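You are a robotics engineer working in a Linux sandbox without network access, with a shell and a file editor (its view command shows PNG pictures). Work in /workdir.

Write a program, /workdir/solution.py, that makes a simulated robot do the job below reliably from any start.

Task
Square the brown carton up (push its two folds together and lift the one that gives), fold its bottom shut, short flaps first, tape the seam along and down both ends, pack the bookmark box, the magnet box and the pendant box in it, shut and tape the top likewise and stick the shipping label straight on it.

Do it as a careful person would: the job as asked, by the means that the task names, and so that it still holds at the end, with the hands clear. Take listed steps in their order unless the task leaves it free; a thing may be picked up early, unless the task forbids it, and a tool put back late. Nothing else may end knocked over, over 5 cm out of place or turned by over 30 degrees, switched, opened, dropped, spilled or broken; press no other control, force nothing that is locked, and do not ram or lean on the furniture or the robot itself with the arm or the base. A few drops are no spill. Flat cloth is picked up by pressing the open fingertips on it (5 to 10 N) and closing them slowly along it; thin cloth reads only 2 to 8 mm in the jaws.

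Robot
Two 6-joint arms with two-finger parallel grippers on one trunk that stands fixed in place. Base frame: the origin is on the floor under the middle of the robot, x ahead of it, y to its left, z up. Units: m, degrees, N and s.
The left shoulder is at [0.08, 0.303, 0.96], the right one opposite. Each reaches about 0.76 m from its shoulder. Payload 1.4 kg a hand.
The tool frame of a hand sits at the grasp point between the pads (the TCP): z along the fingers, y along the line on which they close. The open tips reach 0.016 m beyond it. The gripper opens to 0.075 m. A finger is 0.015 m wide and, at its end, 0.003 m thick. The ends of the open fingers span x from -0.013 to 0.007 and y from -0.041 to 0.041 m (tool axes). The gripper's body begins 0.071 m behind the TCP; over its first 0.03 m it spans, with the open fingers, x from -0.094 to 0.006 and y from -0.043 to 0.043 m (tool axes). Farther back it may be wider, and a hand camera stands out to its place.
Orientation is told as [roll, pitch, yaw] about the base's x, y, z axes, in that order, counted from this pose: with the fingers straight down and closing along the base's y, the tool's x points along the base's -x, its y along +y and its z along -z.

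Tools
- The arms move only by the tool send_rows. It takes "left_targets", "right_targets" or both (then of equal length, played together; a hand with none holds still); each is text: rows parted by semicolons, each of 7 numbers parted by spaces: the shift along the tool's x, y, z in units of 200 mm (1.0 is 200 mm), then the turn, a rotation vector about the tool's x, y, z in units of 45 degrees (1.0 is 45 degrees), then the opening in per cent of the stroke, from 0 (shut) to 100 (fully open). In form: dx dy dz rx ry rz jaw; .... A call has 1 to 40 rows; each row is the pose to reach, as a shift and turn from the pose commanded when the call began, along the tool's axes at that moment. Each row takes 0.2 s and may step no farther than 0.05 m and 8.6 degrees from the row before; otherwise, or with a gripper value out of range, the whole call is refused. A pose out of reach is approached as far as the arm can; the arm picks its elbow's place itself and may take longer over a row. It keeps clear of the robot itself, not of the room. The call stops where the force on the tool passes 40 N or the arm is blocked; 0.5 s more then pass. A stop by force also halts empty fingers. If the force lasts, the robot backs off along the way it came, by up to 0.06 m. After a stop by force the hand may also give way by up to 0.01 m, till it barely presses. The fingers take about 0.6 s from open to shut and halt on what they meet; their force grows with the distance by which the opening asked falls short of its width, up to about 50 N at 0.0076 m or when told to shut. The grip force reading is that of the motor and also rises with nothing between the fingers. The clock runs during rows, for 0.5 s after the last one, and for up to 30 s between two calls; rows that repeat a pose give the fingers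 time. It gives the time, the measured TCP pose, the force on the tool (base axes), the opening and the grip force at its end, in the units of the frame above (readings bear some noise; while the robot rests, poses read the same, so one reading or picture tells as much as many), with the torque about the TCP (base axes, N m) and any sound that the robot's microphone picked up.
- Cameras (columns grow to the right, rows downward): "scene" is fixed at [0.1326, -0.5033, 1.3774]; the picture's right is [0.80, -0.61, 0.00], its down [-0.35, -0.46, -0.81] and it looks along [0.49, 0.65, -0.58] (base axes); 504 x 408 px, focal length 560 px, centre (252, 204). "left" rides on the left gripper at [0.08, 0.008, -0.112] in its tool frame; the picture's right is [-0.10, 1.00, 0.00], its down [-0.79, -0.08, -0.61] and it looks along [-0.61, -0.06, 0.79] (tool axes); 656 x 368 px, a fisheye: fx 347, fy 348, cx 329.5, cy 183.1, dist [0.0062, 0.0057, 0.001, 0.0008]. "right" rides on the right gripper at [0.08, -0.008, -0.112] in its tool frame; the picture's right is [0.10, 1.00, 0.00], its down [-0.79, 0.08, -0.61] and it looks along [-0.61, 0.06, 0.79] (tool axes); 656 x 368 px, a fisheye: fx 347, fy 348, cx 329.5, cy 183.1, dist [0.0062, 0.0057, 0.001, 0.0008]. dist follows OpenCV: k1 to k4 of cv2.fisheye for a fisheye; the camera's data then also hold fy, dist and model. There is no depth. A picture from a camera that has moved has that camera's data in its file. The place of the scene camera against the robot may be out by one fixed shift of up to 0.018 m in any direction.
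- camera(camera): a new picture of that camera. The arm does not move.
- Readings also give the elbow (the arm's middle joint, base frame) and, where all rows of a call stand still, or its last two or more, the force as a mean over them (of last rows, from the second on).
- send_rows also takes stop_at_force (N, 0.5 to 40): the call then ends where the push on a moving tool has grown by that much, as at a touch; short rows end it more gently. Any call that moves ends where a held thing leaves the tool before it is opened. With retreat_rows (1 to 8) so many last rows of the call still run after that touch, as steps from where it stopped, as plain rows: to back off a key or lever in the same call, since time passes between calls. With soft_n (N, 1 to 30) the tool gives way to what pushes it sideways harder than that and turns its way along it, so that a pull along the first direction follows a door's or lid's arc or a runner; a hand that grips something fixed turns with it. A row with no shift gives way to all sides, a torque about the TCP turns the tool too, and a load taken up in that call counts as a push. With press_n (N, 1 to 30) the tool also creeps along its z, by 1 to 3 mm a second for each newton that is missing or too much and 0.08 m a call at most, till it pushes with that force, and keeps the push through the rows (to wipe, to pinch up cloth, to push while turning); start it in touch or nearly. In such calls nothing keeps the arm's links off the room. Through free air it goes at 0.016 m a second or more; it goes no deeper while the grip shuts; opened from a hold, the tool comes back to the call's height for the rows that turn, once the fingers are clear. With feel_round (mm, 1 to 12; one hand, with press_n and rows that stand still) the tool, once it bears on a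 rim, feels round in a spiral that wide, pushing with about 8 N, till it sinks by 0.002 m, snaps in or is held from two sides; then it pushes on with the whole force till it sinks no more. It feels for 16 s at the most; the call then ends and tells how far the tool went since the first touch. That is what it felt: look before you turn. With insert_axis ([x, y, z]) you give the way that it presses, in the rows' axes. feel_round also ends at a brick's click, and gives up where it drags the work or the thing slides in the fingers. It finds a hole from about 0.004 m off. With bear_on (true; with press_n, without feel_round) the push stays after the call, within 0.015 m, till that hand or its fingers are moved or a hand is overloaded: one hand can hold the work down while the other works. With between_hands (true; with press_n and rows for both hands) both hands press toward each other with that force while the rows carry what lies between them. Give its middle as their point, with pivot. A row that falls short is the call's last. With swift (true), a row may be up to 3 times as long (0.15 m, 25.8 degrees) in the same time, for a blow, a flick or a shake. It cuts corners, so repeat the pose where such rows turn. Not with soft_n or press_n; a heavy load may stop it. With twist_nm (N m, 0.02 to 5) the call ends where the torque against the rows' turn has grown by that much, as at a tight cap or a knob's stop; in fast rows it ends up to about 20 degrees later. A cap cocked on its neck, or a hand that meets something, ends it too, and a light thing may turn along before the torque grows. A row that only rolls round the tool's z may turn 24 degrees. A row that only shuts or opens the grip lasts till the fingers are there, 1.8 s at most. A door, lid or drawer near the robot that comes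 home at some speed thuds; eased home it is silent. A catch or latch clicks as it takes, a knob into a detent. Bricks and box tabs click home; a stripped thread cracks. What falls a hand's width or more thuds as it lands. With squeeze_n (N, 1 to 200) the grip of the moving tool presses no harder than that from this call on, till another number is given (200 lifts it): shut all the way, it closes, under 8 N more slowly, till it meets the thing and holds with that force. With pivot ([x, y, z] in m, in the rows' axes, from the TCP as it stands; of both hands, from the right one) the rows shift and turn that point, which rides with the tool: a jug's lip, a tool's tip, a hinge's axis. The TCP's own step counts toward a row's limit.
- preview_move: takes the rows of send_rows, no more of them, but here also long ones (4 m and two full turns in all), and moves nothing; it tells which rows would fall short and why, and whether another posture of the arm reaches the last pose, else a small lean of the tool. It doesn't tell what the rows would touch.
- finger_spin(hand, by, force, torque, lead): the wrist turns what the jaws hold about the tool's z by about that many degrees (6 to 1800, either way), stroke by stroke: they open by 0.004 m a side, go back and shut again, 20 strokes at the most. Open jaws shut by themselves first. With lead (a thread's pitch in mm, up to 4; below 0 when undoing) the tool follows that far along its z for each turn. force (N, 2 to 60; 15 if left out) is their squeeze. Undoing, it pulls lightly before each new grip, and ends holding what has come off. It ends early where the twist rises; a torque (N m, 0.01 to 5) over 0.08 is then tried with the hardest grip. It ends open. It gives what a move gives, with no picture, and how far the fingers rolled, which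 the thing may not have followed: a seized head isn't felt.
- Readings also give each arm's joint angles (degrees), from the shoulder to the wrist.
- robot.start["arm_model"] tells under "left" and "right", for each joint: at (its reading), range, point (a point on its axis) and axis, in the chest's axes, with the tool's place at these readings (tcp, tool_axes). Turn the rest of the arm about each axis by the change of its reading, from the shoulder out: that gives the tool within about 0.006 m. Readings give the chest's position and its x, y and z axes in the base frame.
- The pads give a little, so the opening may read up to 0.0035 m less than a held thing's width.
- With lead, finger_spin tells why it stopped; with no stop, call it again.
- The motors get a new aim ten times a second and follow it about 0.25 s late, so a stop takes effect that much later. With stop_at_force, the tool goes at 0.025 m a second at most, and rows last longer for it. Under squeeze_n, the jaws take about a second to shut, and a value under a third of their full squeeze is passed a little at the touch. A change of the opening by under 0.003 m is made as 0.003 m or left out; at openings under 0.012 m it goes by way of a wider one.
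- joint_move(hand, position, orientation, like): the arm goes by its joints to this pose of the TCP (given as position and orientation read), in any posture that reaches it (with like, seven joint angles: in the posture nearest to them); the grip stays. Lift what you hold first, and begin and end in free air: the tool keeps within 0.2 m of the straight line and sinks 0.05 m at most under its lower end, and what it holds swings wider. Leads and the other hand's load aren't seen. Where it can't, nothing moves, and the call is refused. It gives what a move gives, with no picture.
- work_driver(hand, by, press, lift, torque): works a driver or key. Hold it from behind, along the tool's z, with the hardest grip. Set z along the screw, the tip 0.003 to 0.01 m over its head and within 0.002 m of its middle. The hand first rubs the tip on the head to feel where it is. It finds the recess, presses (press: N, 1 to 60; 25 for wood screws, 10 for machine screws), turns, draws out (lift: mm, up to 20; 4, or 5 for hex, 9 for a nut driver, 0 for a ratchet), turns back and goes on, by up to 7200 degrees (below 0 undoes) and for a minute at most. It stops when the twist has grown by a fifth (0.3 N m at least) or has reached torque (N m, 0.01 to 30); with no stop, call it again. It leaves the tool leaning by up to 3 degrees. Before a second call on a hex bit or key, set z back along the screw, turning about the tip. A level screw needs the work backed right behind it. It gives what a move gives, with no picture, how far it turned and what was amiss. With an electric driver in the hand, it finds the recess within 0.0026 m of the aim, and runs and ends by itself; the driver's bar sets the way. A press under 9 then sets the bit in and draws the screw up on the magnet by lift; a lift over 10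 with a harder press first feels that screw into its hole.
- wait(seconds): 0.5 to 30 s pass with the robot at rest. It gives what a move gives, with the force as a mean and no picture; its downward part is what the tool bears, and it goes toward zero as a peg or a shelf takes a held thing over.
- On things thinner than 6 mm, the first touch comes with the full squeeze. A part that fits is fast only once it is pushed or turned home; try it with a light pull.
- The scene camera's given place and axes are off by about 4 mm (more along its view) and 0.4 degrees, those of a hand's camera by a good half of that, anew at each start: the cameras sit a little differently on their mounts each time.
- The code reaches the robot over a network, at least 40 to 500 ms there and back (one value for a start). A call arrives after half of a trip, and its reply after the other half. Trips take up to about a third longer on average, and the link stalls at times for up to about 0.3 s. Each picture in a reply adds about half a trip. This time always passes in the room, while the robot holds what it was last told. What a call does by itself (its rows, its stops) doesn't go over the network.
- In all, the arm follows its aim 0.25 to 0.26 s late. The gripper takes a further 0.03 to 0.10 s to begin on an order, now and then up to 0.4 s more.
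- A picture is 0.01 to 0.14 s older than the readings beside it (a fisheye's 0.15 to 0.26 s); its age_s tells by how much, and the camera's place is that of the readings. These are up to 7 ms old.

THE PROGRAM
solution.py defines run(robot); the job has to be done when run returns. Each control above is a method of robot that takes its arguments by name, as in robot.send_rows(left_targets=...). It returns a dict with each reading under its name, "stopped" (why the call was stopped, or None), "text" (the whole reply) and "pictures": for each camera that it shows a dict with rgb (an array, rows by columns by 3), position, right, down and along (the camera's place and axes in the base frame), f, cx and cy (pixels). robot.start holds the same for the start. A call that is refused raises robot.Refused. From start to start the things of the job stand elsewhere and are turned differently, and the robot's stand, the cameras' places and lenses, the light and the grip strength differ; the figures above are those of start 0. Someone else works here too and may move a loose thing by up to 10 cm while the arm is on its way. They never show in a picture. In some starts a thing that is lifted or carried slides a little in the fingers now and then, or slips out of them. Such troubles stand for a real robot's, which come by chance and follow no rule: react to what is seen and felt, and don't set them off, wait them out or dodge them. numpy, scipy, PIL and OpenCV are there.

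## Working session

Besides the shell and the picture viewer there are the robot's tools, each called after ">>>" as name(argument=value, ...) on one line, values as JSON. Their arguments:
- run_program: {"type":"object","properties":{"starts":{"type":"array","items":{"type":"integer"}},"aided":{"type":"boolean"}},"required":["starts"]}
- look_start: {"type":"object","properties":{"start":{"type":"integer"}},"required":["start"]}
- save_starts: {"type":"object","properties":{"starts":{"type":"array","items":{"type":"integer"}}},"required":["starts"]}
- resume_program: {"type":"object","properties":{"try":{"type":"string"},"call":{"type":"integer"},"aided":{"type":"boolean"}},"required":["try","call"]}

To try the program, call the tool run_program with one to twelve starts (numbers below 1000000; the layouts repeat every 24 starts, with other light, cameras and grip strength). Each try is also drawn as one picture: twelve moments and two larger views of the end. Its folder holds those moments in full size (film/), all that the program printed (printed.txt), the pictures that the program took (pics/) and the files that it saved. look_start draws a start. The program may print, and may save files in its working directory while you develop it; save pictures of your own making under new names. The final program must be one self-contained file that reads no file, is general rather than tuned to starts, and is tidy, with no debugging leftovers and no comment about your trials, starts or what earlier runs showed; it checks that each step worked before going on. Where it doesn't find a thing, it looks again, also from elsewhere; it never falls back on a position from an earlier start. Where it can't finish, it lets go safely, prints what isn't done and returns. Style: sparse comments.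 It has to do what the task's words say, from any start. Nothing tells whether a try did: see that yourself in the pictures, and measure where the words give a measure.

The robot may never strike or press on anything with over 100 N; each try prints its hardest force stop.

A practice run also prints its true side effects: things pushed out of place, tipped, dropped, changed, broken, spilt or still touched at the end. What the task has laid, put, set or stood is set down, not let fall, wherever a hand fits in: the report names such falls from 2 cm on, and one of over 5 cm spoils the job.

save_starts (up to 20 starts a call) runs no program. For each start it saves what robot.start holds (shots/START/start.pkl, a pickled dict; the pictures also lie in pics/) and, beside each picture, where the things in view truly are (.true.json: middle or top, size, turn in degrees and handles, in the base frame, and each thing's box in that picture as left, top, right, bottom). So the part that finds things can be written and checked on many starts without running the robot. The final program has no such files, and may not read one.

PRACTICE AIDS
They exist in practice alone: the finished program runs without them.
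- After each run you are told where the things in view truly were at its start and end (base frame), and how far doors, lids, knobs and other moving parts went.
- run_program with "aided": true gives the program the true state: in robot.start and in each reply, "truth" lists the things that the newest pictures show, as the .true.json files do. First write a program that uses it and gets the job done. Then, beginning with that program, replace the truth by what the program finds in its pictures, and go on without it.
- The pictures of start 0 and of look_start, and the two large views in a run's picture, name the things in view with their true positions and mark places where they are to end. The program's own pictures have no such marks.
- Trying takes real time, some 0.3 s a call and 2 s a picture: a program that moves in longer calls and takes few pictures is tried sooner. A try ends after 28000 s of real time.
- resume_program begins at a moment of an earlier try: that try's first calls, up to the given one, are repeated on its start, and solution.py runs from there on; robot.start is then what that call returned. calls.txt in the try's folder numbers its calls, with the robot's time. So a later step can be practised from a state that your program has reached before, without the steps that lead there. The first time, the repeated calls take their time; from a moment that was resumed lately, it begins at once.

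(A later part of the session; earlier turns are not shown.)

```bash
cd /workdir && cat src/a_base.py src/b_arm.py src/c_cam.py src/d_rig.py
```

```text
import math

import cv2
import numpy as np
from scipy.optimize import least_squares
from scipy.spatial.transform import Rotation

TABLE = 0.74
EX, EY, EZ = np.eye(3)
DOWN = np.diag([-1.0, 1.0, -1.0])
STROKE = 0.075
HANDS = ("left", "right")


class Failed(Exception):
    pass


# ---------------------------------------------------------------- geometry

def vec(*a):
    return np.array(a, float)


def unit(v):
    v = np.asarray(v, float)
    return v / np.linalg.norm(v)


def norm(v):
    return float(np.linalg.norm(v))


def wrap(deg, period=360.0):
    return (deg + period / 2) % period - period / 2


def sin(deg):
    return math.sin(math.radians(deg))


def cos(deg):
    return math.cos(math.radians(deg))


def heading(v):
    return math.degrees(math.atan2(v[1], v[0]))


def expm(w):
    return cv2.Rodrigues(np.asarray(w, float))[0]


def logm(R):
    return Rotation.from_matrix(R).as_rotvec()


def rot(axis, deg):
    return expm(unit(axis) * math.radians(deg))


def pose(p=(0, 0, 0), R=None):
    T = np.eye(4)
    T[:3, 3] = p
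    if R is not None:
        T[:3, :3] = R
    return T


def flat_pose(x, y, yaw, z=TABLE):
    return pose((x, y, z), rot(EZ, yaw))


def inv(T):
    return pose(-T[:3, :3].T @ T[:3, 3], T[:3, :3].T)


def apply(T, p):
    return np.asarray(p, float) @ T[:3, :3].T + T[:3, 3]


def shifted(T, d):
    return pose(T[:3, 3] + d, T[:3, :3])


def turned(T, point, axis, deg):
    R = rot(axis, deg)
    return pose(point + R @ (T[:3, 3] - point), R @ T[:3, :3])


def blend(A, B, s):
    w = logm(A[:3, :3].T @ B[:3, :3])
    return pose(A[:3, 3] + s * (B[:3, 3] - A[:3, 3]), A[:3, :3] @ expm(s * w))


def gap(A, B):
    c = (np.trace(A[:3, :3].T @ B[:3, :3]) - 1) / 2
    return norm(A[:3, 3] - B[:3, 3]), math.degrees(math.acos(min(1.0, max(-1.0, c))))


def aim(z, x):
    """Tool axes with the fingers along z and the camera's side toward x."""
    z = unit(z)
    x = unit(np.asarray(x, float) - np.dot(x, z) * z)
    return np.column_stack([x, np.cross(z, x), z])


def from_rpy(rpy):
    return Rotation.from_euler("xyz", rpy, degrees=True).as_matrix() @ DOWN


def to_rpy(R):
    return Rotation.from_matrix(R @ DOWN).as_euler("xyz", degrees=True)
# ---------------------------------------------------------------- arm kinematics

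MIRROR = {"left": -1.0, "right": 1.0}
LOW = vec(-148, -88, 2, -88, 2, -118)
HIGH = vec(173, 118, 175, 88, 178, 118)
SHOULDER_Z = 0.96
UPPER, FORE, WRIST = 0.264, math.hypot(0.245, 0.06), 0.074
FORE_BEND = math.atan2(0.245, 0.06)
WRIST_TO_TCP = vec(0.044, 0, 0.1663)
STIFFNESS = vec(300, 300, 300, 13.6, 13.6, 12)


def solve_arm(hand, T):
    """Joint angles for a tool pose and how far (degrees) they stay from the nearest limit."""
    s = MIRROR[hand]
    R = T[:3, :3]
    w = T[:3, 3] - R @ WRIST_TO_TCP - (0.06, -0.3 * s, SHOULDER_Z)
    a1 = math.atan2(w[1], w[0])
    c, n = math.cos(a1), math.sin(a1)
    M = np.array([[c, n, 0], [-n, c, 0], [0, 0, 1]]) @ R @ DOWN
    pitch = math.atan2(M[0, 2], M[2, 2])
    a5 = math.asin(max(-1.0, min(1.0, M[1, 2])))
    a6 = -math.atan2(M[1, 0], M[1, 1])
    r = math.hypot(w[0], w[1]) - 0.02 + WRIST * math.sin(pitch)
    z = w[2] + WRIST * math.cos(pitch)
    d = math.hypot(r, z)
    over = max(0.0, d - (UPPER + FORE - 1e-4))
    d = max(d - over, 0.03)
    inner = math.acos((UPPER ** 2 + d * d - FORE ** 2) / (2 * UPPER * d))
    bend = math.acos((d * d - UPPER ** 2 - FORE ** 2) / (2 * UPPER * FORE))
    a2 = math.atan2(r, z) - inner
    a3 = bend - FORE_BEND
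    q = np.degrees([s * a1, a2, a3, pitch - a2 - a3, s * a5, s * a6]) + (0, 0, 90, 90, 90, 0)
    q[3] = wrap(q[3])
    room = min((q - LOW).min(), (HIGH - q).min(), math.degrees(bend) - 15 - over * 500)
    return q, float(room)


def arm_frames(hand, q):
    """Poses of the upper arm, the forearm, the wrist's first link and the tool."""
    s = MIRROR[hand]
    R = rot(EZ, s * q[0])
    upper = pose(vec(0.06, -0.3 * s, SHOULDER_Z) + R @ (0.02, 0, 0), R @ rot(EY, q[1]))
    fore = upper @ pose((0, 0, UPPER), rot(EY, q[2] - 90))
    wrist = fore @ pose((0.245, 0, 0.06), rot(EY, q[3] - 90))
    R = rot(EX, -s * (q[4] - 90)) @ rot(EZ, -s * q[5]) @ DOWN
    return upper, fore, wrist, wrist @ pose(R @ WRIST_TO_TCP - (0, 0, WRIST), R)


def room(hand, *poses):
    return min(solve_arm(hand, T)[1] for T in poses)


def within_reach(hand, T):
    q, spare = solve_arm(hand, T)
    if spare >= 1:
        return T
    q = np.clip(q, LOW + 1, HIGH - 1)
    q[2] = max(q[2], 105 - math.degrees(FORE_BEND))
    return arm_frames(hand, q)[-1]


def jacobian(hand, q):
    """Columns: TCP shift (m) and turn (rad) for one radian of each joint."""
    T = arm_frames(hand, q)[-1]
    J = np.zeros((6, 6))
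    for i in range(6):
        U = arm_frames(hand, q + 0.01 * np.eye(6)[i])[-1]
        J[:, i] = np.r_[U[:3, 3] - T[:3, 3], logm(U[:3, :3] @ T[:3, :3].T)] / math.radians(0.01)
    return J


def levers(hand, q):
    """The lever (m) of the hand's weight about each joint, counted from a middle posture."""
    upper, fore, wrist, T = arm_frames(hand, q)
    knuckle = apply(wrist, (0, 0, -WRIST))
    axes = vec(EZ, upper[:3, 1], fore[:3, 1], wrist[:3, 1], -MIRROR[hand] * wrist[:3, 0], MIRROR[hand] * T[:3, 2])
    arms = apply(T, (-0.035, 0, -0.11)) - vec(knuckle, upper[:3, 3], fore[:3, 3], wrist[:3, 3], knuckle, knuckle)
    return axes[:, 1] * arms[:, 0] - axes[:, 0] * arms[:, 1] - (0, 0.35, 0.25, 0.05, 0, 0)


def pushing(hand, T, *loads):
    """The pose to ask for so that the soft arm stays at T while it exerts each (force, point)."""
    wrench = np.zeros(6)
    for load in loads:
        force, point = load if isinstance(load, tuple) else (load, T[:3, 3])
        wrench += np.r_[force, np.cross(point - T[:3, 3], force)]
    q = solve_arm(hand, T)[0]
    give = np.degrees(jacobian(hand, q).T @ wrench / STIFFNESS)
    return arm_frames(hand, q + give)[-1] @ inv(arm_frames(hand, q)[-1]) @ T
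# ---------------------------------------------------------------- cameras

HUES = {"brown": (-60, 17, 0.3), "floor": (-29, 11, 0.4), "red": (-5, 14, 0.65), "tape": (-58, 12, 0.75),
        "yellow": (-78, 11, 0.9), "purple": (52, 22, 0.45), "teal": (180, 25, 0.45)}


def sample(image, uv, outside=0.0):
    uv = np.asarray(uv, np.float32)
    flat = uv.reshape(len(uv), -1, 2)
    return cv2.remap(image, flat, None, cv2.INTER_LINEAR, borderValue=outside).reshape(uv.shape[:-1])


class View:
    """One picture with its lens and its camera's pose (x right, y down, z along)."""

    def __init__(self, data, cast=None):
        self.rgb = np.ascontiguousarray(data["rgb"], dtype=np.uint8)
        U, _, V = np.linalg.svd(np.column_stack([data["right"], data["down"], data["along"]]))
        self.T = pose(data["position"], U @ V)
        self.f = vec(data["f"], data.get("fy", data["f"]))
        self.c = vec(data["cx"], data["cy"])
        self.fisheye = data.get("model") == "fisheye"
        self.dist = np.asarray(data.get("dist", np.zeros(4)), float)
        self.hidden = np.zeros(self.rgb.shape[:2], np.float32)
        self.balance(cast)

    def balance(self, cast):
        """Hue, saturation and brightness, counted from the picture's greys."""
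        self.smooth = cv2.GaussianBlur(self.rgb.astype(np.float32), (0, 0), 0.8)
        logs = np.log(self.smooth + 8)
        tint, light = logs[..., ::2] - logs[..., 1:2], logs.mean(-1)
        some = tint[::4, ::4].reshape(-1, 2)
        self.cast = np.median(some, 0) if cast is None else cast
        for radius in (0.15, 0.1, 0.1):
            near = np.linalg.norm(some - self.cast, axis=1) < radius
            if near.sum() > 200:
                self.cast = np.median(some[near], 0)
        tint = tint - self.cast
        self.hue = np.degrees(np.arctan2(tint[..., 1], tint[..., 0]))
        self.saturation, self.light = np.hypot(tint[..., 0], tint[..., 1]), light

    def field(self, colour, close=0):
        """How much each pixel has of a colour, 0 to 1; close fills print of that many pixels."""
        if colour == "white":
            image = np.clip((self.light - np.percentile(self.light, 99)) / 1.2 + 1, 0, 1) * (self.saturation < 0.25)
        elif colour == "warm":
            image = self.smooth[..., 0] / math.exp(self.cast[0]) - self.smooth[..., 2] / math.exp(self.cast[1])
            image = image / max(20.0, np.percentile(image, 92))
        else:
            hue, width, full = HUES[colour]
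            image = np.clip((width - np.abs(wrap(self.hue - hue))) / 6 + 0.5, 0, 1) * np.minimum(self.saturation / full, 1)
        image = image.astype(np.float32)
        if close > 1:
            image = cv2.morphologyEx(image, cv2.MORPH_CLOSE, cv2.getStructuringElement(cv2.MORPH_ELLIPSE, (close | 1,) * 2))
        return image

    def hide_balls(self, balls):
        reach = np.linalg.norm(balls[:, :3] - self.T[:3, 3], axis=1)
        ahead = (balls[:, :3] - self.T[:3, 3]) @ self.T[:3, 2] > 0.02
        for uv, r in zip(self.project(balls[ahead, :3]), (self.f[0] * (balls[:, 3] + 0.008) / reach)[ahead]):
            cv2.circle(self.hidden, tuple(int(c) for c in uv), int(min(r * 1.15, 400)), 1.0, -1)

    def hide_hull(self, points):
        points = np.asarray(points)
        dense = np.vstack([points] + [(points + p) / 2 for p in points])
        hull = cv2.convexHull(np.clip(self.project(dense), -2000, 2000).astype(np.int32))
        cv2.fillConvexPoly(self.hidden, hull, 1.0)
        cv2.polylines(self.hidden, [hull], True, 1.0, 12)

    def bend(self, t):
        k, t2 = self.dist, t * t
        return t * (1 + t2 * (k[0] + t2 * (k[1] + t2 * (k[2] + t2 * k[3]))))

    def project(self, P, T=None):
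        T = self.T if T is None else T
        Q = (np.asarray(P, float) - T[:3, 3]) @ T[:3, :3]
        if self.fisheye:
            r = np.maximum(np.hypot(Q[..., 0], Q[..., 1]), 1e-9)
            scale = self.bend(np.minimum(np.arctan2(r, Q[..., 2]), 1.6)) / r
        else:
            scale = 1 / np.maximum(Q[..., 2], 1e-3)
        return Q[..., :2] * scale[..., None] * self.f + self.c
# ---------------------------------------------------------------- motion

class Rig:
    """Both arms, moved by absolute poses."""

    def __init__(self, robot):
        self.robot = robot
        self.cmd, self.asked, self.at, self.read, self.cast = {}, {}, {}, {}, {}
        self.offset = {h: np.zeros((2, 6)) for h in HANDS}
        self.mount = {c: np.eye(4) for c in HANDS + ("scene",)}
        self.held, self.heard = dict.fromkeys(HANDS, 0.0), ""
        self.take(robot.start)
        self.resync(*HANDS)
        self.jaw = {h: self.opening(h) for h in HANDS}

    def resync(self, *hands):
        for h in hands:
            self.cmd[h], self.asked[h] = self.at[h].copy(), self.read[h].copy()

    def corrected(self, hand, T, sign=1.0):
        """The true pose for a read one, or (sign -1) the pose to ask for."""
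        q = solve_arm(hand, T)[0]
        fixed, sag = self.offset[hand]
        return arm_frames(hand, q + sign * (fixed + sag * levers(hand, q)))[-1] @ inv(arm_frames(hand, q)[-1]) @ T

    def recount(self):
        self.cmd = {h: self.corrected(h, self.asked[h]) for h in HANDS}
        self.take(self.last)

    def take(self, reply):
        if "left_position" in reply:
            self.last = reply
            self.heard += str(reply.get("heard") or "")
            for h in HANDS:
                self.read[h] = pose(reply[h + "_position"], from_rpy(reply[h + "_orientation"]))
                self.at[h] = self.corrected(h, self.read[h])
        return reply

    def opening(self, hand):
        return float(self.last[hand + "_opening"])

    def slipped(self, hand):
        return self.opening(hand) < self.held[hand] - 0.005

    def force(self, hand):
        return np.array(self.last[hand + "_force"], float)

    def joints(self, hand):
        return np.delete(np.array(self.last[hand + "_joint angles"], float), 2)

    def look(self, camera, data=None):
        if data is None:
            data = self.robot.camera(camera=camera)["pictures"][camera]
        view = View(data, self.cast.get(camera))
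        self.cast.setdefault(camera, view.cast)
        view.name, view.given, view.read = camera, view.T.copy(), self.read.get(camera)
        if camera in HANDS:
            for part in hand_hulls(self.opening(camera)):
                view.hide_hull(apply(view.read, part))
        self.repose(view)
        for h in HANDS:
            if h != camera:
                view.hide_balls(arm_balls(h, self.at[h], self.opening(h)))
                view.hide_hull(apply(self.at[h], np.vstack(hand_hulls(self.opening(h)))))
        return view

    def repose(self, view):
        view.T = view.given @ self.mount[view.name]
        if view.name in HANDS:
            view.T = self.corrected(view.name, view.read) @ inv(view.read) @ view.T

    def wait(self, seconds):
        self.take(self.robot.wait(seconds=seconds))

    def play(self, tracks, **options):
        """Send per-hand lists of (pose, opening), one entry a row."""
        n = max(len(t) for t in tracks.values())
        tracks = {h: list(t) + [t[-1]] * (n - len(t)) for h, t in tracks.items()}
        size = math.ceil(n / math.ceil(n / 40))
        for first in range(0, n, size):
            args, ends = {}, {}
            for h, track in tracks.items():
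                rows, ask, back = [], self.asked[h], inv(self.asked[h])
                for T, jaw in track[first:first + size]:
                    if room(h, self.corrected(h, T, -1)) < 0: print("OUT OF REACH", h, solve_arm(h, T)[0].round())  # DEBUG
                    goal = within_reach(h, self.corrected(h, T, -1))
                    ask = blend(ask, goal, 1 / max(1.0, *np.divide(gap(ask, goal), (0.049, 8.5))))
                    D = back @ ask
                    row = [*D[:3, 3] / 0.2, *np.degrees(logm(D[:3, :3])) / 45, np.clip(jaw / STROKE * 100, 0, 100)]
                    rows.append(" ".join(f"{v:.5f}" for v in row))
                args[h + "_targets"], ends[h] = "; ".join(rows), (T, ask, jaw)
            reply = self.take(self.robot.send_rows(**args, **options))
            for h, end in ends.items():
                self.cmd[h], self.asked[h], self.jaw[h] = end
            if reply["stopped"]:
                self.resync(*HANDS)
                return reply["stopped"]
            short = [h for h in HANDS if f"{h} hand out of reach" in reply["text"]]
            if short:
                self.resync(*short)
                return "out of reach"
        return None

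    def move(self, speed=0.12, turn=35.0, hold=0, jaw=None, options=None, **paths):
        """Lead hands through lists of poses; lists of equal length are kept in step."""
        paths = {h: [self.cmd[h]] + (p if isinstance(p, list) else [p]) for h, p in paths.items()}
        legs = max(len(p) for p in paths.values())
        paths = {h: p + [p[-1]] * (legs - len(p)) for h, p in paths.items()}
        cost = [0.0]
        for i in range(1, legs):
            gaps = np.array([gap(p[i - 1], p[i]) for p in paths.values()])
            cost.append(cost[-1] + max(1e-6, (gaps / (min(speed * 0.2, 0.045), min(turn * 0.2, 8.0))).max()))
        n = max(1, math.ceil(cost[-1]))
        marks = np.interp(np.arange(1, n + 1) * cost[-1] / n, cost, np.arange(legs))
        tracks = {}
        for h, p in paths.items():
            want = jaw.get(h, self.jaw[h]) if isinstance(jaw, dict) else self.jaw[h] if jaw is None else jaw
            tracks[h] = []
            for m in marks:
                i = min(int(m), legs - 2)
                tracks[h].append((blend(p[i], p[i + 1], m - i), want))
            tracks[h] += [tracks[h][-1]] * hold
        return self.play(tracks, **(options or {}))

    def grip(self, hand, width, squeeze=None):
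        options = {} if squeeze is None else {"squeeze_n": squeeze}
        self.play({hand: [(self.cmd[hand], width)] * (3 if squeeze is None else 7)}, **options)
        self.held[hand] = self.opening(hand) if width == 0 else 0.0
        return self.opening(hand)
```

```bash
cd /workdir && cat src/e_space.py src/f_fit.py src/g_things.py
```

```text
# ---------------------------------------------------------------- clearance

class Block:
    """An obstacle: a box with its pose and half sizes."""

    def __init__(self, T, half):
        self.T, self.half = T, np.asarray(half, float)

    def distance(self, points):
        d = np.abs((points - self.T[:3, 3]) @ self.T[:3, :3]) - self.half
        return np.linalg.norm(np.maximum(d, 0), axis=-1) + np.minimum(d.max(-1), 0)


def chain(a, b, n):
    return np.linspace(np.asarray(a, float), np.asarray(b, float), n)


def hand_balls(jaw):
    """Balls (x, y, z, radius) in tool axes that cover the hand behind its fingertips."""
    parts = [chain((-0.044, 0, -0.1, 0.03), (-0.044, 0, -0.17, 0.036), 4),
             chain((0, 0, -0.135, 0.008), (0.08, 0, -0.112, 0.018), 4)]
    for s in (-1, 1):
        inner, outer = s * (jaw / 2 + 0.003), s * (jaw / 2 + 0.017)
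        parts += [chain((0.004, inner, -0.005, 0.005), (0.003, outer, -0.058, 0.006), 4),
                  chain((-0.028, inner, -0.005, 0.004), (-0.048, inner, -0.027, 0.004), 2),
                  chain((-0.074, inner, -0.039, 0.004), (-0.102, inner, -0.05, 0.004), 2),
                  chain((-0.025, outer, -0.058, 0.006), (-0.1, outer, -0.058, 0.006), 4),
                  chain((-0.002, s * 0.037, -0.077, 0.009), (-0.088, s * 0.037, -0.077, 0.009), 5)]
    return np.vstack(parts)


def hand_hulls(jaw):
    """Corners of the two fingers and of the hand's body, in tool axes."""
    finger = vec((0.008, 0, 0.016), (-0.013, 0, 0.016), (0.008, 0.003, 0.016), (0.008, 0.022, -0.053),
                 (0.008, 0, -0.06), (-0.105, 0, -0.047), (-0.1, 0.022, -0.055)) + (0, jaw / 2, 0)
    body = [(x, y, z) for x in (-0.105, 0.008) for y in (-0.048, 0.048) for z in (-0.068, -0.1)]
    return finger, finger * (1, -1, 1), np.array(body)


def placed(T, balls):
    return np.column_stack([apply(T, balls[:, :3]), balls[:, 3]])


LINK_BALLS = (chain((0, 0, 0.05, 0.048), (0, 0, UPPER, 0.05), 5),
              np.vstack([chain((0, 0, 0.055, 0.048), (0.245, 0, 0.06, 0.042), 6)]),
              chain((0, 0, -0.07, 0.04), (0.06, 0, -0.07, 0.038), 3))


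def arm_balls(hand, T, jaw):
    links = arm_frames(hand, solve_arm(hand, T)[0])
    return np.vstack([placed(T, hand_balls(jaw))] + [placed(L, b) for L, b in zip(links, LINK_BALLS)])


def clearance(balls, blocks):
    gaps = [balls[:, 2] - TABLE] + [b.distance(balls[:, :3]) for b in blocks]
    return float((np.min(gaps, 0) - balls[:, 3]).min())


def apart(a, b):
    d = np.linalg.norm(a[:, None, :3] - b[None, :, :3], axis=-1)
    return float((d - a[:, None, 3] - b[None, :, 3]).min())


def other(hand):
    return HANDS[hand == "left"]


def joint_line(hand, qa, qb, step=4.0):
    n = max(1, math.ceil(np.abs(qb - qa).max() / step))
    return [arm_frames(hand, qa + (qb - qa) * i / n)[-1] for i in range(1, n + 1)]


def free_way(hand, start, goal, blocks, partner, load, jaw, margin=0.02):
    """Poses from start to goal that keep clear of the blocks and the other arm."""
    def gap_at(T):
        balls = np.vstack([arm_balls(hand, T, jaw), placed(T, tip_balls(jaw) if load is None else load)])
        return min(clearance(balls, blocks), apart(balls, partner) - 0.01)

    ends = [(T[:3, 3], gap_at(T) - 0.002) for T in (start, goal)]
    tight = min(5.0, room(hand, start, goal) - 0.2)

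    def slack(way, floor):
        worst = 1.0
        for T in way:
            need = min([margin] + [g + 0.3 * norm(T[:3, 3] - p) for p, g in ends])
            worst = min(worst, gap_at(T) - need, (room(hand, T) - tight) * 0.01)
            if worst < floor:
                break
        return worst

    qa, qb = solve_arm(hand, start)[0], solve_arm(hand, goal)[0]
    lifts = [vec(0, -a, b, 0, 0, 0) for a, b in ((10, 0), (20, 0), (25, 15), (35, 0), (45, 20))]
    plans = [[]] + [via for d in lifts for via in ([(qa + qb) / 2 + d], [qa + d], [qb + d], [qa + d, qb + d])]
    dice = np.random.default_rng(0)
    for _ in range(150):
        plans.append([q + lifts[dice.integers(4)] + dice.normal(0, 18, 6) for q in (qa, qb)])
    best = (-1.0, None)
    for via in plans:
        stops = [qa] + [np.clip(q, LOW + 6, HIGH - 6) for q in via] + [qb]
        way = [T for a, b in zip(stops, stops[1:]) for T in joint_line(hand, a, b)]
        score = slack(way, best[0])
        if score > best[0]:
            best = (score, way)
        if score >= 0:
            break
    if best[0] < -0.6 * margin:
        raise Failed(f"no free way for the {hand} hand")
    return best[1][:-1] + [goal]


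def tip_balls(jaw):
    return np.array([(-0.003, s * (jaw / 2 + 0.002), 0.008, 0.008) for s in (-1, 1)])
# ---------------------------------------------------------------- fitting shapes to pictures

GRID = 0.004


def level_map(views, fields, z, low, high):
    """Mean of the fields over the views on the level z, and how many views see each cell."""
    xs, ys = np.arange(low[0], high[0], GRID), np.arange(low[1], high[1], GRID)
    cells = np.stack([*np.meshgrid(xs, ys), np.full((len(ys), len(xs)), z)], -1)
    total, seen = np.zeros((2,) + cells.shape[:2], np.float32)
    for view, field in zip(views, fields):
        uv = view.project(cells)
        free = sample(view.hidden, uv, 1.0) < 0.01
        total += free * sample(field, uv)
        seen += free
    return total / np.maximum(seen, 1), seen, cells


def search(views, colour, z, stencil, size, yaws, near=None, spread=0.0):
    """The flat pose at which stencil(x, y) (1 in, -1 out, else 0) best matches a colour, and its score."""
    if near is None:
        low, high = vec(-0.05, -0.95), vec(0.95, 0.7)
    else:
        low, high = near[:2] - spread - size, near[:2] + spread + size
    image, seen, cells = level_map(views, [v.field(colour, 5) for v in views], z, low, high)
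    image = ((image - 0.4) * (seen > 0)).astype(np.float32)
    allowed = 1.0 if near is None else np.abs(cells[..., :2] - near[:2]).max(-1) <= spread
    x, y = np.meshgrid(*[np.arange(-round(size / GRID), round(size / GRID) + 1) * GRID] * 2)
    best = (0.0, None)
    for yaw in yaws:
        kernel = stencil(x * cos(yaw) + y * sin(yaw), y * cos(yaw) - x * sin(yaw)).astype(np.float32)
        kernel /= np.where(kernel > 0, kernel[kernel > 0].sum(), -kernel[kernel < 0].sum())
        score = cv2.filter2D(image, -1, kernel, borderType=cv2.BORDER_CONSTANT) * allowed
        cell = np.unravel_index(score.argmax(), score.shape)
        if score[cell] > best[0]:
            best = (float(score[cell]), flat_pose(*cells[cell][:2], yaw))
    return best[1], best[0]


def rectangle(x, y, half, rim=0.016):
    beyond = np.maximum(np.abs(x) - half[0], np.abs(y) - half[1])
    return (beyond < 0) * 1.0 - ((beyond > 0.004) & (beyond < 0.004 + rim))


def strand(a, b, *normals, step=0.006):
    """Rows (point, tangent, normal, second normal) along an edge, short of its ends."""
    a, b = np.asarray(a, float), np.asarray(b, float)
    n = max(3, int(norm(b - a) / step))
    return np.hstack([chain(a, b, n + 2)[1:-1], np.tile(np.r_[unit(b - a), normals[0], normals[-1]], (n, 1))])


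def cuboid(low, high, step=0.006):
    rows, axes = [], np.eye(3)
    for k in range(3):
        i, j = (k + 1) % 3, (k + 2) % 3
        for si in (-1, 1):
            for sj in (-1, 1):
                a, b = np.array(low, float), np.array(high, float)
                a[i] = b[i] = high[i] if si > 0 else low[i]
                a[j] = b[j] = high[j] if sj > 0 else low[j]
                rows.append(strand(a, b, si * axes[i], sj * axes[j], step=step))
    return np.vstack(rows)


def circle(centre, radius):
    out = np.array([(cos(a), sin(a), 0) for a in range(0, 360, 8)])
    return np.hstack([centre + radius * out, np.cross(EZ, out), out, out])


def trace(view, field, edges, T, reach, eye=None, groove=False):
    """Seek the outline's edges along their normals. Returns points, their pixels and normals, and the number tried."""
    eye = view.T if eye is None else eye
    toward = apply(np.linalg.inv(T), eye[:3, 3]) - edges[:, :3]
    facing = (toward * edges[:, 6:9]).sum(1) * (toward * edges[:, 9:]).sum(1)
    edges = edges[(facing < 0) | (edges[:, 6:9] == edges[:, 9:]).all(1)]
    if not len(edges):
        return np.zeros((0, 3)), np.zeros((0, 2)), np.zeros((0, 2)), 0
    uv, along, out = (view.project(apply(T, edges[:, :3] + 0.001 * d), eye)
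                      for d in (0, edges[:, 3:6], edges[:, 6:9] + edges[:, 9:]))
    normal = (along - uv)[:, ::-1] * (1, -1)
    normal *= np.sign((normal * (out - uv)).sum(1, keepdims=True)) / (np.linalg.norm(normal, axis=1, keepdims=True) + 1e-9)
    steps = np.arange(-reach, reach + 0.01, 0.25)
    spots = uv[:, None] + steps[None, :, None] * normal[:, None]
    value = {d: sample(field, spots + d * normal[:, None]) for d in (-3, -1, 0, 1, 3)}
    if groove:
        fall = np.minimum(value[-3], value[3]) - value[0]
    else:
        fall = value[-1] - value[1] + 0.25 * (value[-3] - value[3])
    free = sum(sample(view.hidden, spots + d * normal[:, None], 1.0) for d in (-3, 3)) < 0.01
    fall = fall * free
    at = (fall * (1 - 0.25 * np.abs(steps) / max(reach, 12))).argmax(1)
    rows = np.arange(len(at))
    good = (fall[rows, at] > 0.25) & (at > 0) & (at < len(steps) - 1)
    return edges[good, :3], spots[rows, at][good], normal[good], int(free[:, len(steps) // 2].sum())


def misfit(view, marks, T, eye=None):
    return ((view.project(apply(T, marks[0]), eye) - marks[1]) * marks[2]).sum(1)


def refine(views, fields, edges, T, reaches=(14, 8, 4, 3)):
    """Slide and turn a pose on the table till its outline fits. Also gives the share of the outline that does."""
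    def moved(x):
        return T @ flat_pose(x[0] * 0.001, x[1] * 0.001, x[2], 0)

    x, errors, tried = np.zeros(3), np.zeros(0), 0
    for reach in reaches:
        marks = [trace(v, f, edges, moved(x), reach) for v, f in zip(views, fields)]
        fit = least_squares(lambda x: np.concatenate([misfit(v, m, moved(x)) for v, m in zip(views, marks)] + [x / 25]),
                            x, loss="cauchy", f_scale=max(1.0, reach / 4), max_nfev=25)
        x, errors, tried = fit.x, fit.fun[:-3], sum(m[3] for m in marks)
    return moved(x), float((np.abs(errors) < 2).sum() / max(tried, 25))
# ---------------------------------------------------------------- the things and how they are found

BOXES = {"bookmark": ("purple", vec(0.15, 0.045, 0.022)), "magnet": ("teal", vec(0.1, 0.052, 0.03)),
         "pendant": ("yellow", vec(0.054, 0.054, 0.034))}
LABEL_HALF, FEEDER_TOP = vec(0.057, 0.038), 0.075
HALF_L, HALF_W = 0.1135, 0.0785
FOLD_A, FOLD_B, FLAP_END = -0.11, 0.26, 0.126


def flat_edges():
    low, high = 0.0068, 0.0122
    rims = [strand((FOLD_B, -0.048, high), (FOLD_B, 0.048, high), EX), strand((FOLD_A, -0.048, low), (FOLD_A, 0.048, low), -EX)]
    slots = []
    for s in (-1, 1):
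        rims += [strand((FOLD_A, s * 0.1238, low), (0.04, s * 0.1238, high), s * EY),
                 strand((0.042, s * FLAP_END, high), (FOLD_B, s * FLAP_END, high), s * EY),
                 strand((0.258, s * 0.052, high), (0.258, s * 0.124, high), EX),
                 strand((-0.106, s * 0.052, low), (-0.106, s * 0.124, low), -EX)]
        slots.append(strand((0.04, s * 0.052, high), (0.04, s * 0.124, high), EX))
    return np.vstack(rims), np.vstack(slots)


FLAT_RIMS, FLAT_SLOTS = flat_edges()


def around(T, spread, step):
    return heading(T[:3, 0]) + np.arange(-spread, spread + 1, step)


def sharpest(views, point, count=3):
    """The views that see a point and its surroundings from nearest and steepest."""
    ring = point + np.array([(0, 0, 0)] + [(0.05 * cos(a), 0.05 * sin(a), 0) for a in range(0, 360, 45)])

    def merit(view):
        ray = view.T[:3, 3] - point
        return (1 - sample(view.hidden, view.project(ring), 1.0).mean()) ** 3 * ray[2] / norm(ray) ** 2

    return sorted(views, key=merit, reverse=True)[:count]


def pixels(view, T, length):
    return int(np.clip(view.f[0] * length / norm(view.T[:3, 3] - T[:3, 3]), 3, 31))


def spot_flat(views, near=None, spread=0.0):
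    middle = (FOLD_A + FOLD_B) / 2
    yaws = np.arange(-165, -15, 3) if near is None else around(near, 12, 2)
    T, score = search(views, "brown", TABLE + 0.01, lambda x, y: rectangle(x, y, (FOLD_B - middle, FLAP_END), 0.03),
                      0.26, yaws, None if near is None else apply(near, (middle, 0, 0)), spread)
    return T @ pose((-middle, 0, 0)) if score > 0.25 else None


def find_flat(views):
    T = spot_flat(views)
    if T is not None:
        T, share = refine(views, [v.field("warm") for v in views], FLAT_RIMS, T)
        return T if share > 0.45 else None


def find_box(views, name, near=None, spread=0.14, floor=0.0):
    colour, size = BOXES[name]
    T, score = search(views, colour, TABLE + floor + size[2] * 0.8, lambda x, y: rectangle(x, y, size / 2), size[0] / 2 + 0.04,
                      np.arange(0, 90 if size[0] == size[1] else 180, 6), near, spread)
    if score < 0.2:
        return None
    T = shifted(T, EZ * floor)
    views = sharpest(views, T[:3, 3])
    edges = cuboid(size * (-0.5, -0.5, 0), size * (0.5, 0.5, 1), 0.004)
    T, share = refine(views, [v.field(colour, pixels(v, T, 0.016)) for v in views], edges, T)
    return T if share > 0.4 else None


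def seen_at(view, name, point):
    """True if the box's colour shows round this point, else None."""
    around_it = point + np.stack([*np.meshgrid(*[np.linspace(-0.04, 0.04, 21)] * 2), np.zeros((21, 21))], -1)
    return sample(view.field(BOXES[name][0], 9), view.project(around_it)).mean() > 0.1 or None


HUB = vec(0.037, 0.0075, 0.055)
GUN_EDGES = np.vstack([circle(HUB, 0.038), cuboid((-0.152, -0.0285, 0.013), (-0.03, -0.0075, 0.045))])
GUN_EDGES = GUN_EDGES[GUN_EDGES[:, 0] != -0.03]


def find_gun(views, near=None, spread=0.14):
    def stencil(x, y):
        hub, handle = np.hypot(x - HUB[0], y - HUB[1]), rectangle(x + 0.09, y + 0.018, (0.06, 0.011))
        return np.where(hub < 0.062, (hub < 0.036) * 0.6 - (hub > 0.043), handle)

    T, score = search(views, "red", TABLE + 0.048, stencil, 0.18, np.arange(-180, 180, 5), near, spread)
    if score < 0.25:
        return None
    views = sharpest(views, T[:3, 3])
    T, share = refine(views, [v.field("red", 3) for v in views], GUN_EDGES, T)
    return T if share > 0.4 else None


def find_label(views, near=None, spread=0.14):
    """The label's pose on the table below it; x runs from its free end into the feeder."""
    def stencil(x, y):
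        shape = rectangle(x, y, LABEL_HALF, 0.014)
        return shape * ((shape > 0) | (x > -0.025))

    T, score = search(views, "white", TABLE + FEEDER_TOP, stencil, 0.095, np.arange(-100, 101, 5), near, spread)
    if score < 0.4:
        return None
    (a, b), z = LABEL_HALF, FEEDER_TOP
    edges = np.vstack([strand((-0.03, s * b, z), (a, s * b, z), s * EY, step=0.004) for s in (-1, 1)]
                      + [strand((a, -b, z), (a, b, z), EX, step=0.004)])
    views = sharpest(views, T[:3, 3] + EZ * z)
    T, share = refine(views, [v.field("white", pixels(v, T, 0.012)) for v in views], edges, T, (10, 6, 3))
    return T if share > 0.5 else None


def white_at(view, point, size=0.02):
    """True if label paper shows round this point, else None."""
    around_it = point + np.stack([*np.meshgrid(*[np.linspace(-size, size, 11)] * 2), np.zeros((11, 11))], -1)
    return sample(view.field("white", 13), view.project(around_it)).mean() > 0.5 or None


def label_in_hand(view, T):
    return True


def find_table_edge(views, flat):
    """A pose on the table's front edge with x pointing onto the table."""
    centre = apply(flat, (0.075, 0, 0))
    image, seen, cells = level_map(views, [v.field("floor") for v in views], TABLE, centre - 0.45, centre + 0.45)
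    points, floor = cells[seen > 0] - centre, image[seen > 0] > 0.4
    best = (0, None)
    for yaw in np.arange(-70, 71, 2.0):
        rows = np.round(points @ vec(cos(yaw), sin(yaw), 0) / GRID).astype(int) + 200
        count = np.bincount(rows, floor, 400)
        step = np.convolve(count, [-1] * 4 + [1] * 4, "same")
        if step.max() > best[0]:
            best = (step.max(), flat_pose(*centre[:2], yaw) @ pose(((step.argmax() - 200.5) * GRID, 0, 0)))
    return best[1] if best[0] > 60 else None


class Form:
    """A state of the opened carton: its outline, its tube's axis and where its walls lie on that."""

    def __init__(self, half_width, height, axis, walls, gable=0.0, limp=False):
        self.height, self.across, self.limp = height, 3 - axis, limp
        self.half = vec(HALF_L, half_width, (height + gable) / 2)
        edges = cuboid((-HALF_L, -half_width, 0), (HALF_L, half_width, height))
        on_walls = (edges[:, axis] > walls[0]) & (edges[:, axis] < walls[1])
        self.edges = edges[(edges[:, 3 + axis] == 0) & (edges[:, 2] < height - gable + 0.001) | on_walls]
        ridges = [(x, y, height + gable) for x in (-0.11, 0, 0.11) for y in (-0.016, 0.016)]
        self.hull = np.vstack([edges[::4, :3], ridges])

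    def placed(self, T, x):
        """The frame after a shift (mm), a turn and a shear (degrees), and a lift (mm)."""
        shear = np.eye(4)
        shear[0, self.across], shear[self.across, self.across] = sin(x[3] * self.limp), cos(x[3] * self.limp)
        return T @ flat_pose(x[0] * 0.001, x[1] * 0.001, x[2], x[4] * 0.001) @ shear


TUBE = Form(FLAP_END, 2 * HALF_W, 1, (-0.05, 0.05), limp=True)
TALL = Form(HALF_W, 2 * FLAP_END, 2, (0.076, 0.177), limp=True)
UPTURNED, LYING = Form(HALF_W, 0.179, 2, (0.076, 0.177)), Form(0.0895, 2 * HALF_W, 1, (-0.013, 0.09))
OPEN, SHUT = Form(HALF_W, 0.179, 2, (0, 0.103)), Form(HALF_W, 0.106, 2, (0, 0.106))
AJAR = {UPTURNED: Form(HALF_W, 0.179, 2, (0.076, 0.17), 0.046), SHUT: Form(HALF_W, 0.106, 2, (0, 0.097), 0.046)}


def find_carton(view, form, near):
    """The opened carton's pose, its shear in degrees and the share of its outline that fits."""
    field = view.field("brown", 5)
    weight = cv2.resize((field - 0.45) * (1 - view.hidden), None, fx=0.25, fy=0.25, interpolation=cv2.INTER_AREA)

    def overlap(x):
        mask = np.zeros_like(weight)
        points = np.clip(view.project(apply(form.placed(near, x), form.hull)), -500, 1200)
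        cv2.fillConvexPoly(mask, cv2.convexHull((points * 4 - 6).astype(np.int32)), 1.0, shift=4)
        return float((mask * weight).sum()) - 0.5 * abs(x[3])

    def climb(x):
        best = overlap(x)
        for size in (4, 2, 1, 0.5):
            steps = [np.r_[s * size * d, 0] for s in (-1, 1) for d in np.vstack([np.diag([8, 8, 3, 3]), (-4, 0, 0, 3)])]
            while True:
                score, step = max(((overlap(x + d), d) for d in steps), key=lambda pair: pair[0])
                if score <= best or abs(x[3] + step[3]) > 88:
                    break
                x, best = x + step, score
        return best, x

    def settle_on_edges(first):
        x = first
        for reach in (14, 8, 4, 3):
            marks, scale = trace(view, field, form.edges, form.placed(near, x), reach), max(1.0, reach / 4)
            x = least_squares(lambda x: np.r_[scale * np.arctan(misfit(view, marks, form.placed(near, x)) / scale),
                                              (x - first) / (10, 10, 4, 3, 1.2)], x, max_nfev=25).x
        return (np.abs(misfit(view, marks, form.placed(near, x))) < 2.5).sum() / max(marks[3], 50), x

    starts = [np.zeros(5)] + [vec(a, 0, 0, shear, 0) for a in (-80, 0) for shear in (35, 70) if form is TUBE]
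    share, x = settle_on_edges(max(map(climb, starts), key=lambda pair: pair[0])[1])
    print(f"      fit {view.name} {x.round(1)} {share:.2f}")  # DEBUG
    return near @ flat_pose(x[0] * 0.001, x[1] * 0.001, x[2], 0), x[3], share


def tape_share(view, C, a, b, across):
    """The share of a line on the carton that shows tape, which is more strongly coloured than the card beside it."""
    uv = view.project(apply(C, chain(a, b, 15)[:, None] + np.outer((-0.042, -0.008, 0.008, 0.042), across)))
    strength, seen = sample(view.saturation, uv), sample(view.hidden, uv, 1.0).max(1) < 0.01
    shows = strength[:, 1:3].max(1) > 1.35 * np.median(strength[seen][:, ::3]) if seen.any() else seen
    print(f"      tape {view.name} {(shows & seen).sum()}/{seen.sum()}", strength[seen].mean(0) if seen.any() else "")  # DEBUG
    return (shows & seen).sum() / max(seen.sum(), 5)
```

```bash
cd /workdir && cat src/h_calib.py src/i_poses.py
```

```text
# ---------------------------------------------------------------- calibration on the flat carton

CAMERA = vec(0.08, 0, -0.112)


def looking(eye, target, down, aside=0.0):
    """The tool pose whose camera stands at eye and shows the target at the fingertips, or that far aside."""
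    R = aim(np.subtract(target, eye), -np.asarray(down, float)) @ rot(EX, aside) @ rot(EY, 29)
    return pose(eye - R @ CAMERA, R)


def in_sight(T, points):
    """The share of the points that the camera of a hand at T sees past its shut fingers."""
    x, y, z = ((apply(inv(T), points) - CAMERA) @ rot(EY, -37.7)).T
    aside, rise = np.abs(np.degrees(np.arctan2(y, z))), np.degrees(np.arctan2(x, np.hypot(y, z)))
    return ((aside < 48) & (rise < 26) & (rise > -13) & (aside > 0.75 * (14 - rise))).mean()


def viewpoints(hand, target, distances, elevations, count, aside=0.0):
    dice = np.random.default_rng(1)
    for _ in range(count):
        up, round_, roll = dice.uniform(*elevations), dice.uniform(0, 360), dice.uniform(0, 360)
        ray = vec(cos(up) * cos(round_), cos(up) * sin(round_), sin(up))
        down = rot(ray, roll) @ np.cross(ray, EX + EY * 0.1)
        T = looking(target + ray * dice.uniform(*distances), target, down, dice.uniform(-aside, aside))
        if room(hand, T) > 10:
            yield T


def varied(hand, poses, count, start):
    """Poses that differ most in their joint angles, in a handy order."""
    Q = np.array([solve_arm(hand, T)[0] for T in poses])
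    spread = Q / vec(12, 25, 25, 30, 25, 45)
    picks = [int(np.linalg.norm(spread - spread.mean(0), axis=1).argmin())]
    while len(picks) < min(count, len(poses)):
        picks.append(int(np.linalg.norm(spread[:, None] - spread[picks], axis=-1).min(1).argmax()))
    order, q = [], solve_arm(hand, start)[0]
    while picks:
        picks.sort(key=lambda i: -np.abs(Q[i] - q).max())
        order.append(picks.pop())
        q = Q[order[-1]]
    return [poses[i] for i in order]


def nudge(x):
    return pose(x[:3] * 0.001, expm(np.radians(x[3:])))


def flat_marks(view, flat, reach, eye=None):
    field = view.field("warm")
    found = [trace(view, field, edges, flat, reach, eye, edges is FLAT_SLOTS) for edges in (FLAT_RIMS, FLAT_SLOTS)]
    return [np.vstack([f[i] for f in found]) for i in range(3)]


def match_flat(view, flat, first, reaches):
    """The carton's edges in a picture whose camera is not quite at the pose first."""
    x = np.zeros(6)
    for reach in reaches:
        marks = flat_marks(view, flat, reach, first @ nudge(x))
        fit = least_squares(lambda x: np.r_[misfit(view, marks, flat, first @ nudge(x)), x[:3] / 30, x[3:] / 10],
                            x, loss="cauchy", f_scale=max(0.7, reach / 6), max_nfev=25)
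        x = fit.x
    good = np.abs(fit.fun[:-6]) < 1.2
    return [m[good] for m in marks] if good.sum() >= 60 else None


def adjust(rig, views, flat):
    """Fit the joints' offsets and sag, the cameras' seats and the carton's pose to all pictures."""
    seat = vec(2, 2, 2, 0.25, 0.25, 0.25)
    prior = np.r_[[1, 2, 2, 3, 3, 3, 0, 2, 2, 10, 10, 10] * 2, seat, seat, seat * (6, 6, 6, 2, 2, 2), 50, 50, 10]

    def adopt(x, views):
        x = x * prior
        rig.offset.update(left=x[:12].reshape(2, 6), right=x[12:24].reshape(2, 6))
        rig.mount.update(left=nudge(x[24:30]), right=nudge(x[30:36]), scene=nudge(x[36:42]))
        for view in views:
            rig.repose(view)
        return flat @ flat_pose(x[42] * 0.001, x[43] * 0.001, x[44], 0)

    def errors(x):
        T = adopt(x, [view for view, _ in pairs])
        return [misfit(view, marks, T) for view, marks in pairs]

    x, T = np.zeros(len(prior)), flat
    for first in (True, False, False):
        pairs = []
        for view in views:
            rough = spot_flat([view], T, 0.07) if first else T
            marks = None if rough is None else match_flat(view, T, T @ inv(rough) @ view.T, (20, 12, 6, 3)[2 - 2 * first:])
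            pairs += [] if marks is None else [(view, marks)]
        for loss, scale in (("soft_l1", 1.5), ("cauchy", 0.5))[1 - first:]:
            x = least_squares(lambda x: np.r_[np.concatenate([[]] + errors(x)) * 0.2, x], x, loss=loss, f_scale=scale, max_nfev=12).x
        fitting = [view.name for (view, _), e in zip(pairs, errors(x)) if np.sqrt(np.mean(e ** 2)) < 2.5]
        print("  calib", [round(float(np.sqrt(np.mean(e ** 2))), 1) for e in errors(x)])  # DEBUG
        T = adopt(x, views)
    rig.recount()
    return T, min(fitting.count(h) for h in HANDS) >= 5
# ---------------------------------------------------------------- hand poses
# A carton frame lies on the table; its x runs along the seam to the robot's right, its y away from the robot.

TIP = vec(-0.003, 0, 0.016)
FOLD_TILT = {"left": 30, "right": 24}
FOLD_CORNER = {"left": 0.0028, "right": 0.0023}
FLOOR = 0.011


def up(T, height):
    return shifted(T, EZ * height)


def tip_at(point, R, spot=TIP):
    return pose(point - R @ spot, R)


def inward(C, hand):
    return -MIRROR[hand] * C[:3, 0]


def end_axes(C, hand, tilt, pitch, skew=0.0):
    """Shut fingers at the hand's end of the carton, tilted away from it and pitched toward the robot."""
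    upright = aim(inward(C, hand) * sin(tilt) - EZ * cos(tilt), -C[:3, 1])
    return rot(EZ, -MIRROR[hand] * skew) @ rot(C[:3, 0], pitch) @ upright


def at_fold(C, hand, along, height, tilt=None):
    R = end_axes(C, hand, FOLD_TILT[hand] if tilt is None else tilt, 20, 12)
    corner = (0.007, 0.003 * np.sign(R[:, 1] @ inward(C, hand)), 0.016)
    return tip_at(apply(C, (along, 0, height + FOLD_CORNER[hand])), R, corner)


def on_ridge(C, angle, force):
    """The right fingers on the raised fold while the end walls stand at this angle."""
    point = apply(C, (0.1145 + 0.15 * cos(angle), 0, 0.007 + 0.15 * sin(angle)))
    slant = max(0, 115 - angle)
    push = -(EZ * cos(slant) + C[:3, 0] * sin(slant)) * force
    return pushing("right", tip_at(point, end_axes(C, "right", -40, 28), (-0.003, 0, 0.003)), (push, point))


def on_end(C, hand, across, height, pitch, force=0.0, off=0.0, weight=0.0):
    """One fingertip on an end wall; two of them make a hinge."""
    R, n = end_axes(C, hand, 30, pitch, 9), inward(C, hand)
    point = apply(C, (0, across, height)) - n * (HALF_L + off)
    T = tip_at(point, R, TIP + (0, 0.003 * np.sign(R[:, 1] @ n), 0))
    return pushing(hand, T, (n * force + EZ * weight / 2, point))


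FINGER_RIDGES = np.vstack([chain((x, s * 0.003, 0.016), (back, s * 0.0143, -0.025), 21) - TIP
                           for x, back in ((0.006, 0.008), (-0.012, -0.05)) for s in (-1, 1)])


def on_flap(hand, hinge, inside, angle, radius, R, force=0.0, off=0.0):
    """The fingers against the outside of a flap that has turned inward by this angle."""
    outside, outward = EZ * sin(angle) - inside * cos(angle), inside * sin(angle) + EZ * cos(angle)
    ridges = FINGER_RIDGES @ R.T
    deepest = (ridges[ridges @ outward < 0.075 - radius] @ outside).min()
    point = hinge + outward * radius + outside * (0.0035 + off)
    return pushing(hand, tip_at(point - outside * deepest, R), (-outside * force, point))


def on_short_flap(C, hand, deck, angle, force=0.0, off=0.0):
    n = inward(C, hand)
    R = end_axes(C, hand, np.interp(angle, (0, 60, 110, 140), (30, 25, 14, 3)), 20)
    return on_flap(hand, apply(C, (0, -0.012, deck - 0.0065)) - n * 0.11, n, angle, 0.057, R, force, off)


def on_long_flap(C, hand, deck, angle, force=0.0, off=0.0):
    """The left hand pushes the near flap, the right hand hooks the far one."""
    s = MIRROR[hand]
    R = end_axes(C, hand, 36, np.interp(angle, (0, 70), (33, 20)))
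    hinge = apply(C, (s * np.interp(angle, (30, 80), (0, 0.012)), s * 0.075, deck - 0.0022))
    return on_flap(hand, hinge, -s * C[:3, 1], angle, 0.057, R, force, off)


def astride(C, height, force=0.0, along=-0.07):
    """The open left fingers on both long flaps."""
    point = apply(C, (along, 0, height))
    return pushing("left", tip_at(point, aim(C[:3, 0] - EZ, -C[:3, 0]), (0.007, 0, 0.016)), (-EZ * force, point))


def steadying(C, height, style, force=0.0):
    """The shut left fingers on the top, out of the gun's way."""
    along, across, bearing, slope, roll = style
    ahead, point = C[:3, 0] * cos(bearing) - C[:3, 1] * sin(bearing), apply(C, (along, across, height))
    R = aim(ahead * cos(slope) - EZ * sin(slope), -ahead) @ rot(EZ, roll)
    return pushing("left", tip_at(point, R), (-EZ * force, point))


# The gun's frame lies on the table under it. It is turned with one grasp and worked with the other.
GUN_WEIGHT, GUN_MASS, ROLLER = 4.7, vec(0.025, -0.005, 0.026), vec(0.1415, -0.0505, 0.029)
TURNING = pose((-0.058, -0.018, 0.024), aim(EX * sin(25) - EZ * cos(25), -EX))
WORKING = pose((-0.046, -0.018, 0.024), aim(-EZ, EX))
GUN_BALLS = np.vstack([chain((-0.145, -0.018, 0.029, 0.017), (-0.02, -0.018, 0.029, 0.017), 6),
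                       [(0.037 + 0.03 * cos(a), 0.0075 + 0.03 * sin(a), 0.029, 0.029) for a in range(0, 360, 45)],
                       [(0.095, -0.035, 0.029, 0.029), (*ROLLER, 0.024)]])


def bearing_gun(G, grasp, *loads):
    return pushing("right", G @ grasp, (EZ * GUN_WEIGHT, apply(G, GUN_MASS)), *loads)


def rolling(C, along, height, lean):
    """The gun with its roller's axle at this place over the seam, its handle leaning to the left."""
    u = C[:3, 0]
    x, y = u * sin(lean) - EZ * cos(lean), u * cos(lean) + EZ * sin(lean)
    return tip_at(apply(C, (along, 0, height)), np.column_stack([x, y, np.cross(x, y)]), ROLLER)


def taping(C, along, height, lean, force=0.0, bearing=90.0):
    """The right hand's pose for it; bearing tells from where the roller presses: 0 right, 90 above, 180 left."""
    G = rolling(C, along, height, lean)
    return bearing_gun(G, WORKING, (-(C[:3, 0] * cos(bearing) + EZ * sin(bearing)) * force, apply(G, ROLLER)))


def box_balls(name):
    size = BOXES[name][1]
    r = size[2] / 2
    xs, ys = [np.linspace(-1, 1, math.ceil(s / r / 2) + 1) * (s / 2 - 0.7 * r) for s in size[:2]]
    return np.array([(x, y, r, r) for x in xs for y in ys])


def box_grasp(name, turn, lean, offset=0.0):
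    """The hand in a box's frame; it leans toward its camera's side and grips that much off the middle."""
    tips = 0.008 if name == "bookmark" else 0.012
    height = tips + 0.016 * cos(lean) + max(0.008 * sin(lean), -0.013 * sin(lean))
    return flat_pose(0, 0, turn, 0) @ pose((offset, 0, height), aim(-EZ * cos(lean) - EX * sin(lean), EX))


PACKING_OFFSET = 0.016
SEATS = {"bookmark": (-0.031, FLOOR, -14), "magnet": (0.029, FLOOR, 14), "pendant": (0.027, FLOOR + 0.03, 12)}


def packing_way(C, name, lean):
    """Poses of the right hand from above the flaps down to the box's seat; the heel goes in before the camera."""
    across, floor, tilt = SEATS[name]
    held = box_grasp(name, 0, lean, PACKING_OFFSET)
    reach = BOXES[name][1] / 2
    height = floor + held[2, 3] * cos(tilt) + reach[1] * abs(sin(tilt)) + reach[0] * abs(sin(lean + 7)) - 0.001
    keys = ((0.03, 0.005, 0.235, 18), (0.03, 0.003, 0.17, 8), (0.03, 0, 0.115, 0), (0.014, across * 0.8, 0.088, tilt * 0.8),
            (0.014, across, max(0.066, height + 0.008), tilt), (PACKING_OFFSET, across, height, tilt))
    return [C @ pose((a, b, z), rot(EX, t) @ box_grasp(name, 0, -7)[:3, :3]) for a, b, z, t in keys]


def label_grasp(twist, pitch, side):
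    return pose((0.002 - LABEL_HALF[0], 0, FEEDER_TOP + 0.002), rot(EZ, twist) @ aim(EX * cos(pitch) - EZ * sin(pitch), side * EY))
```

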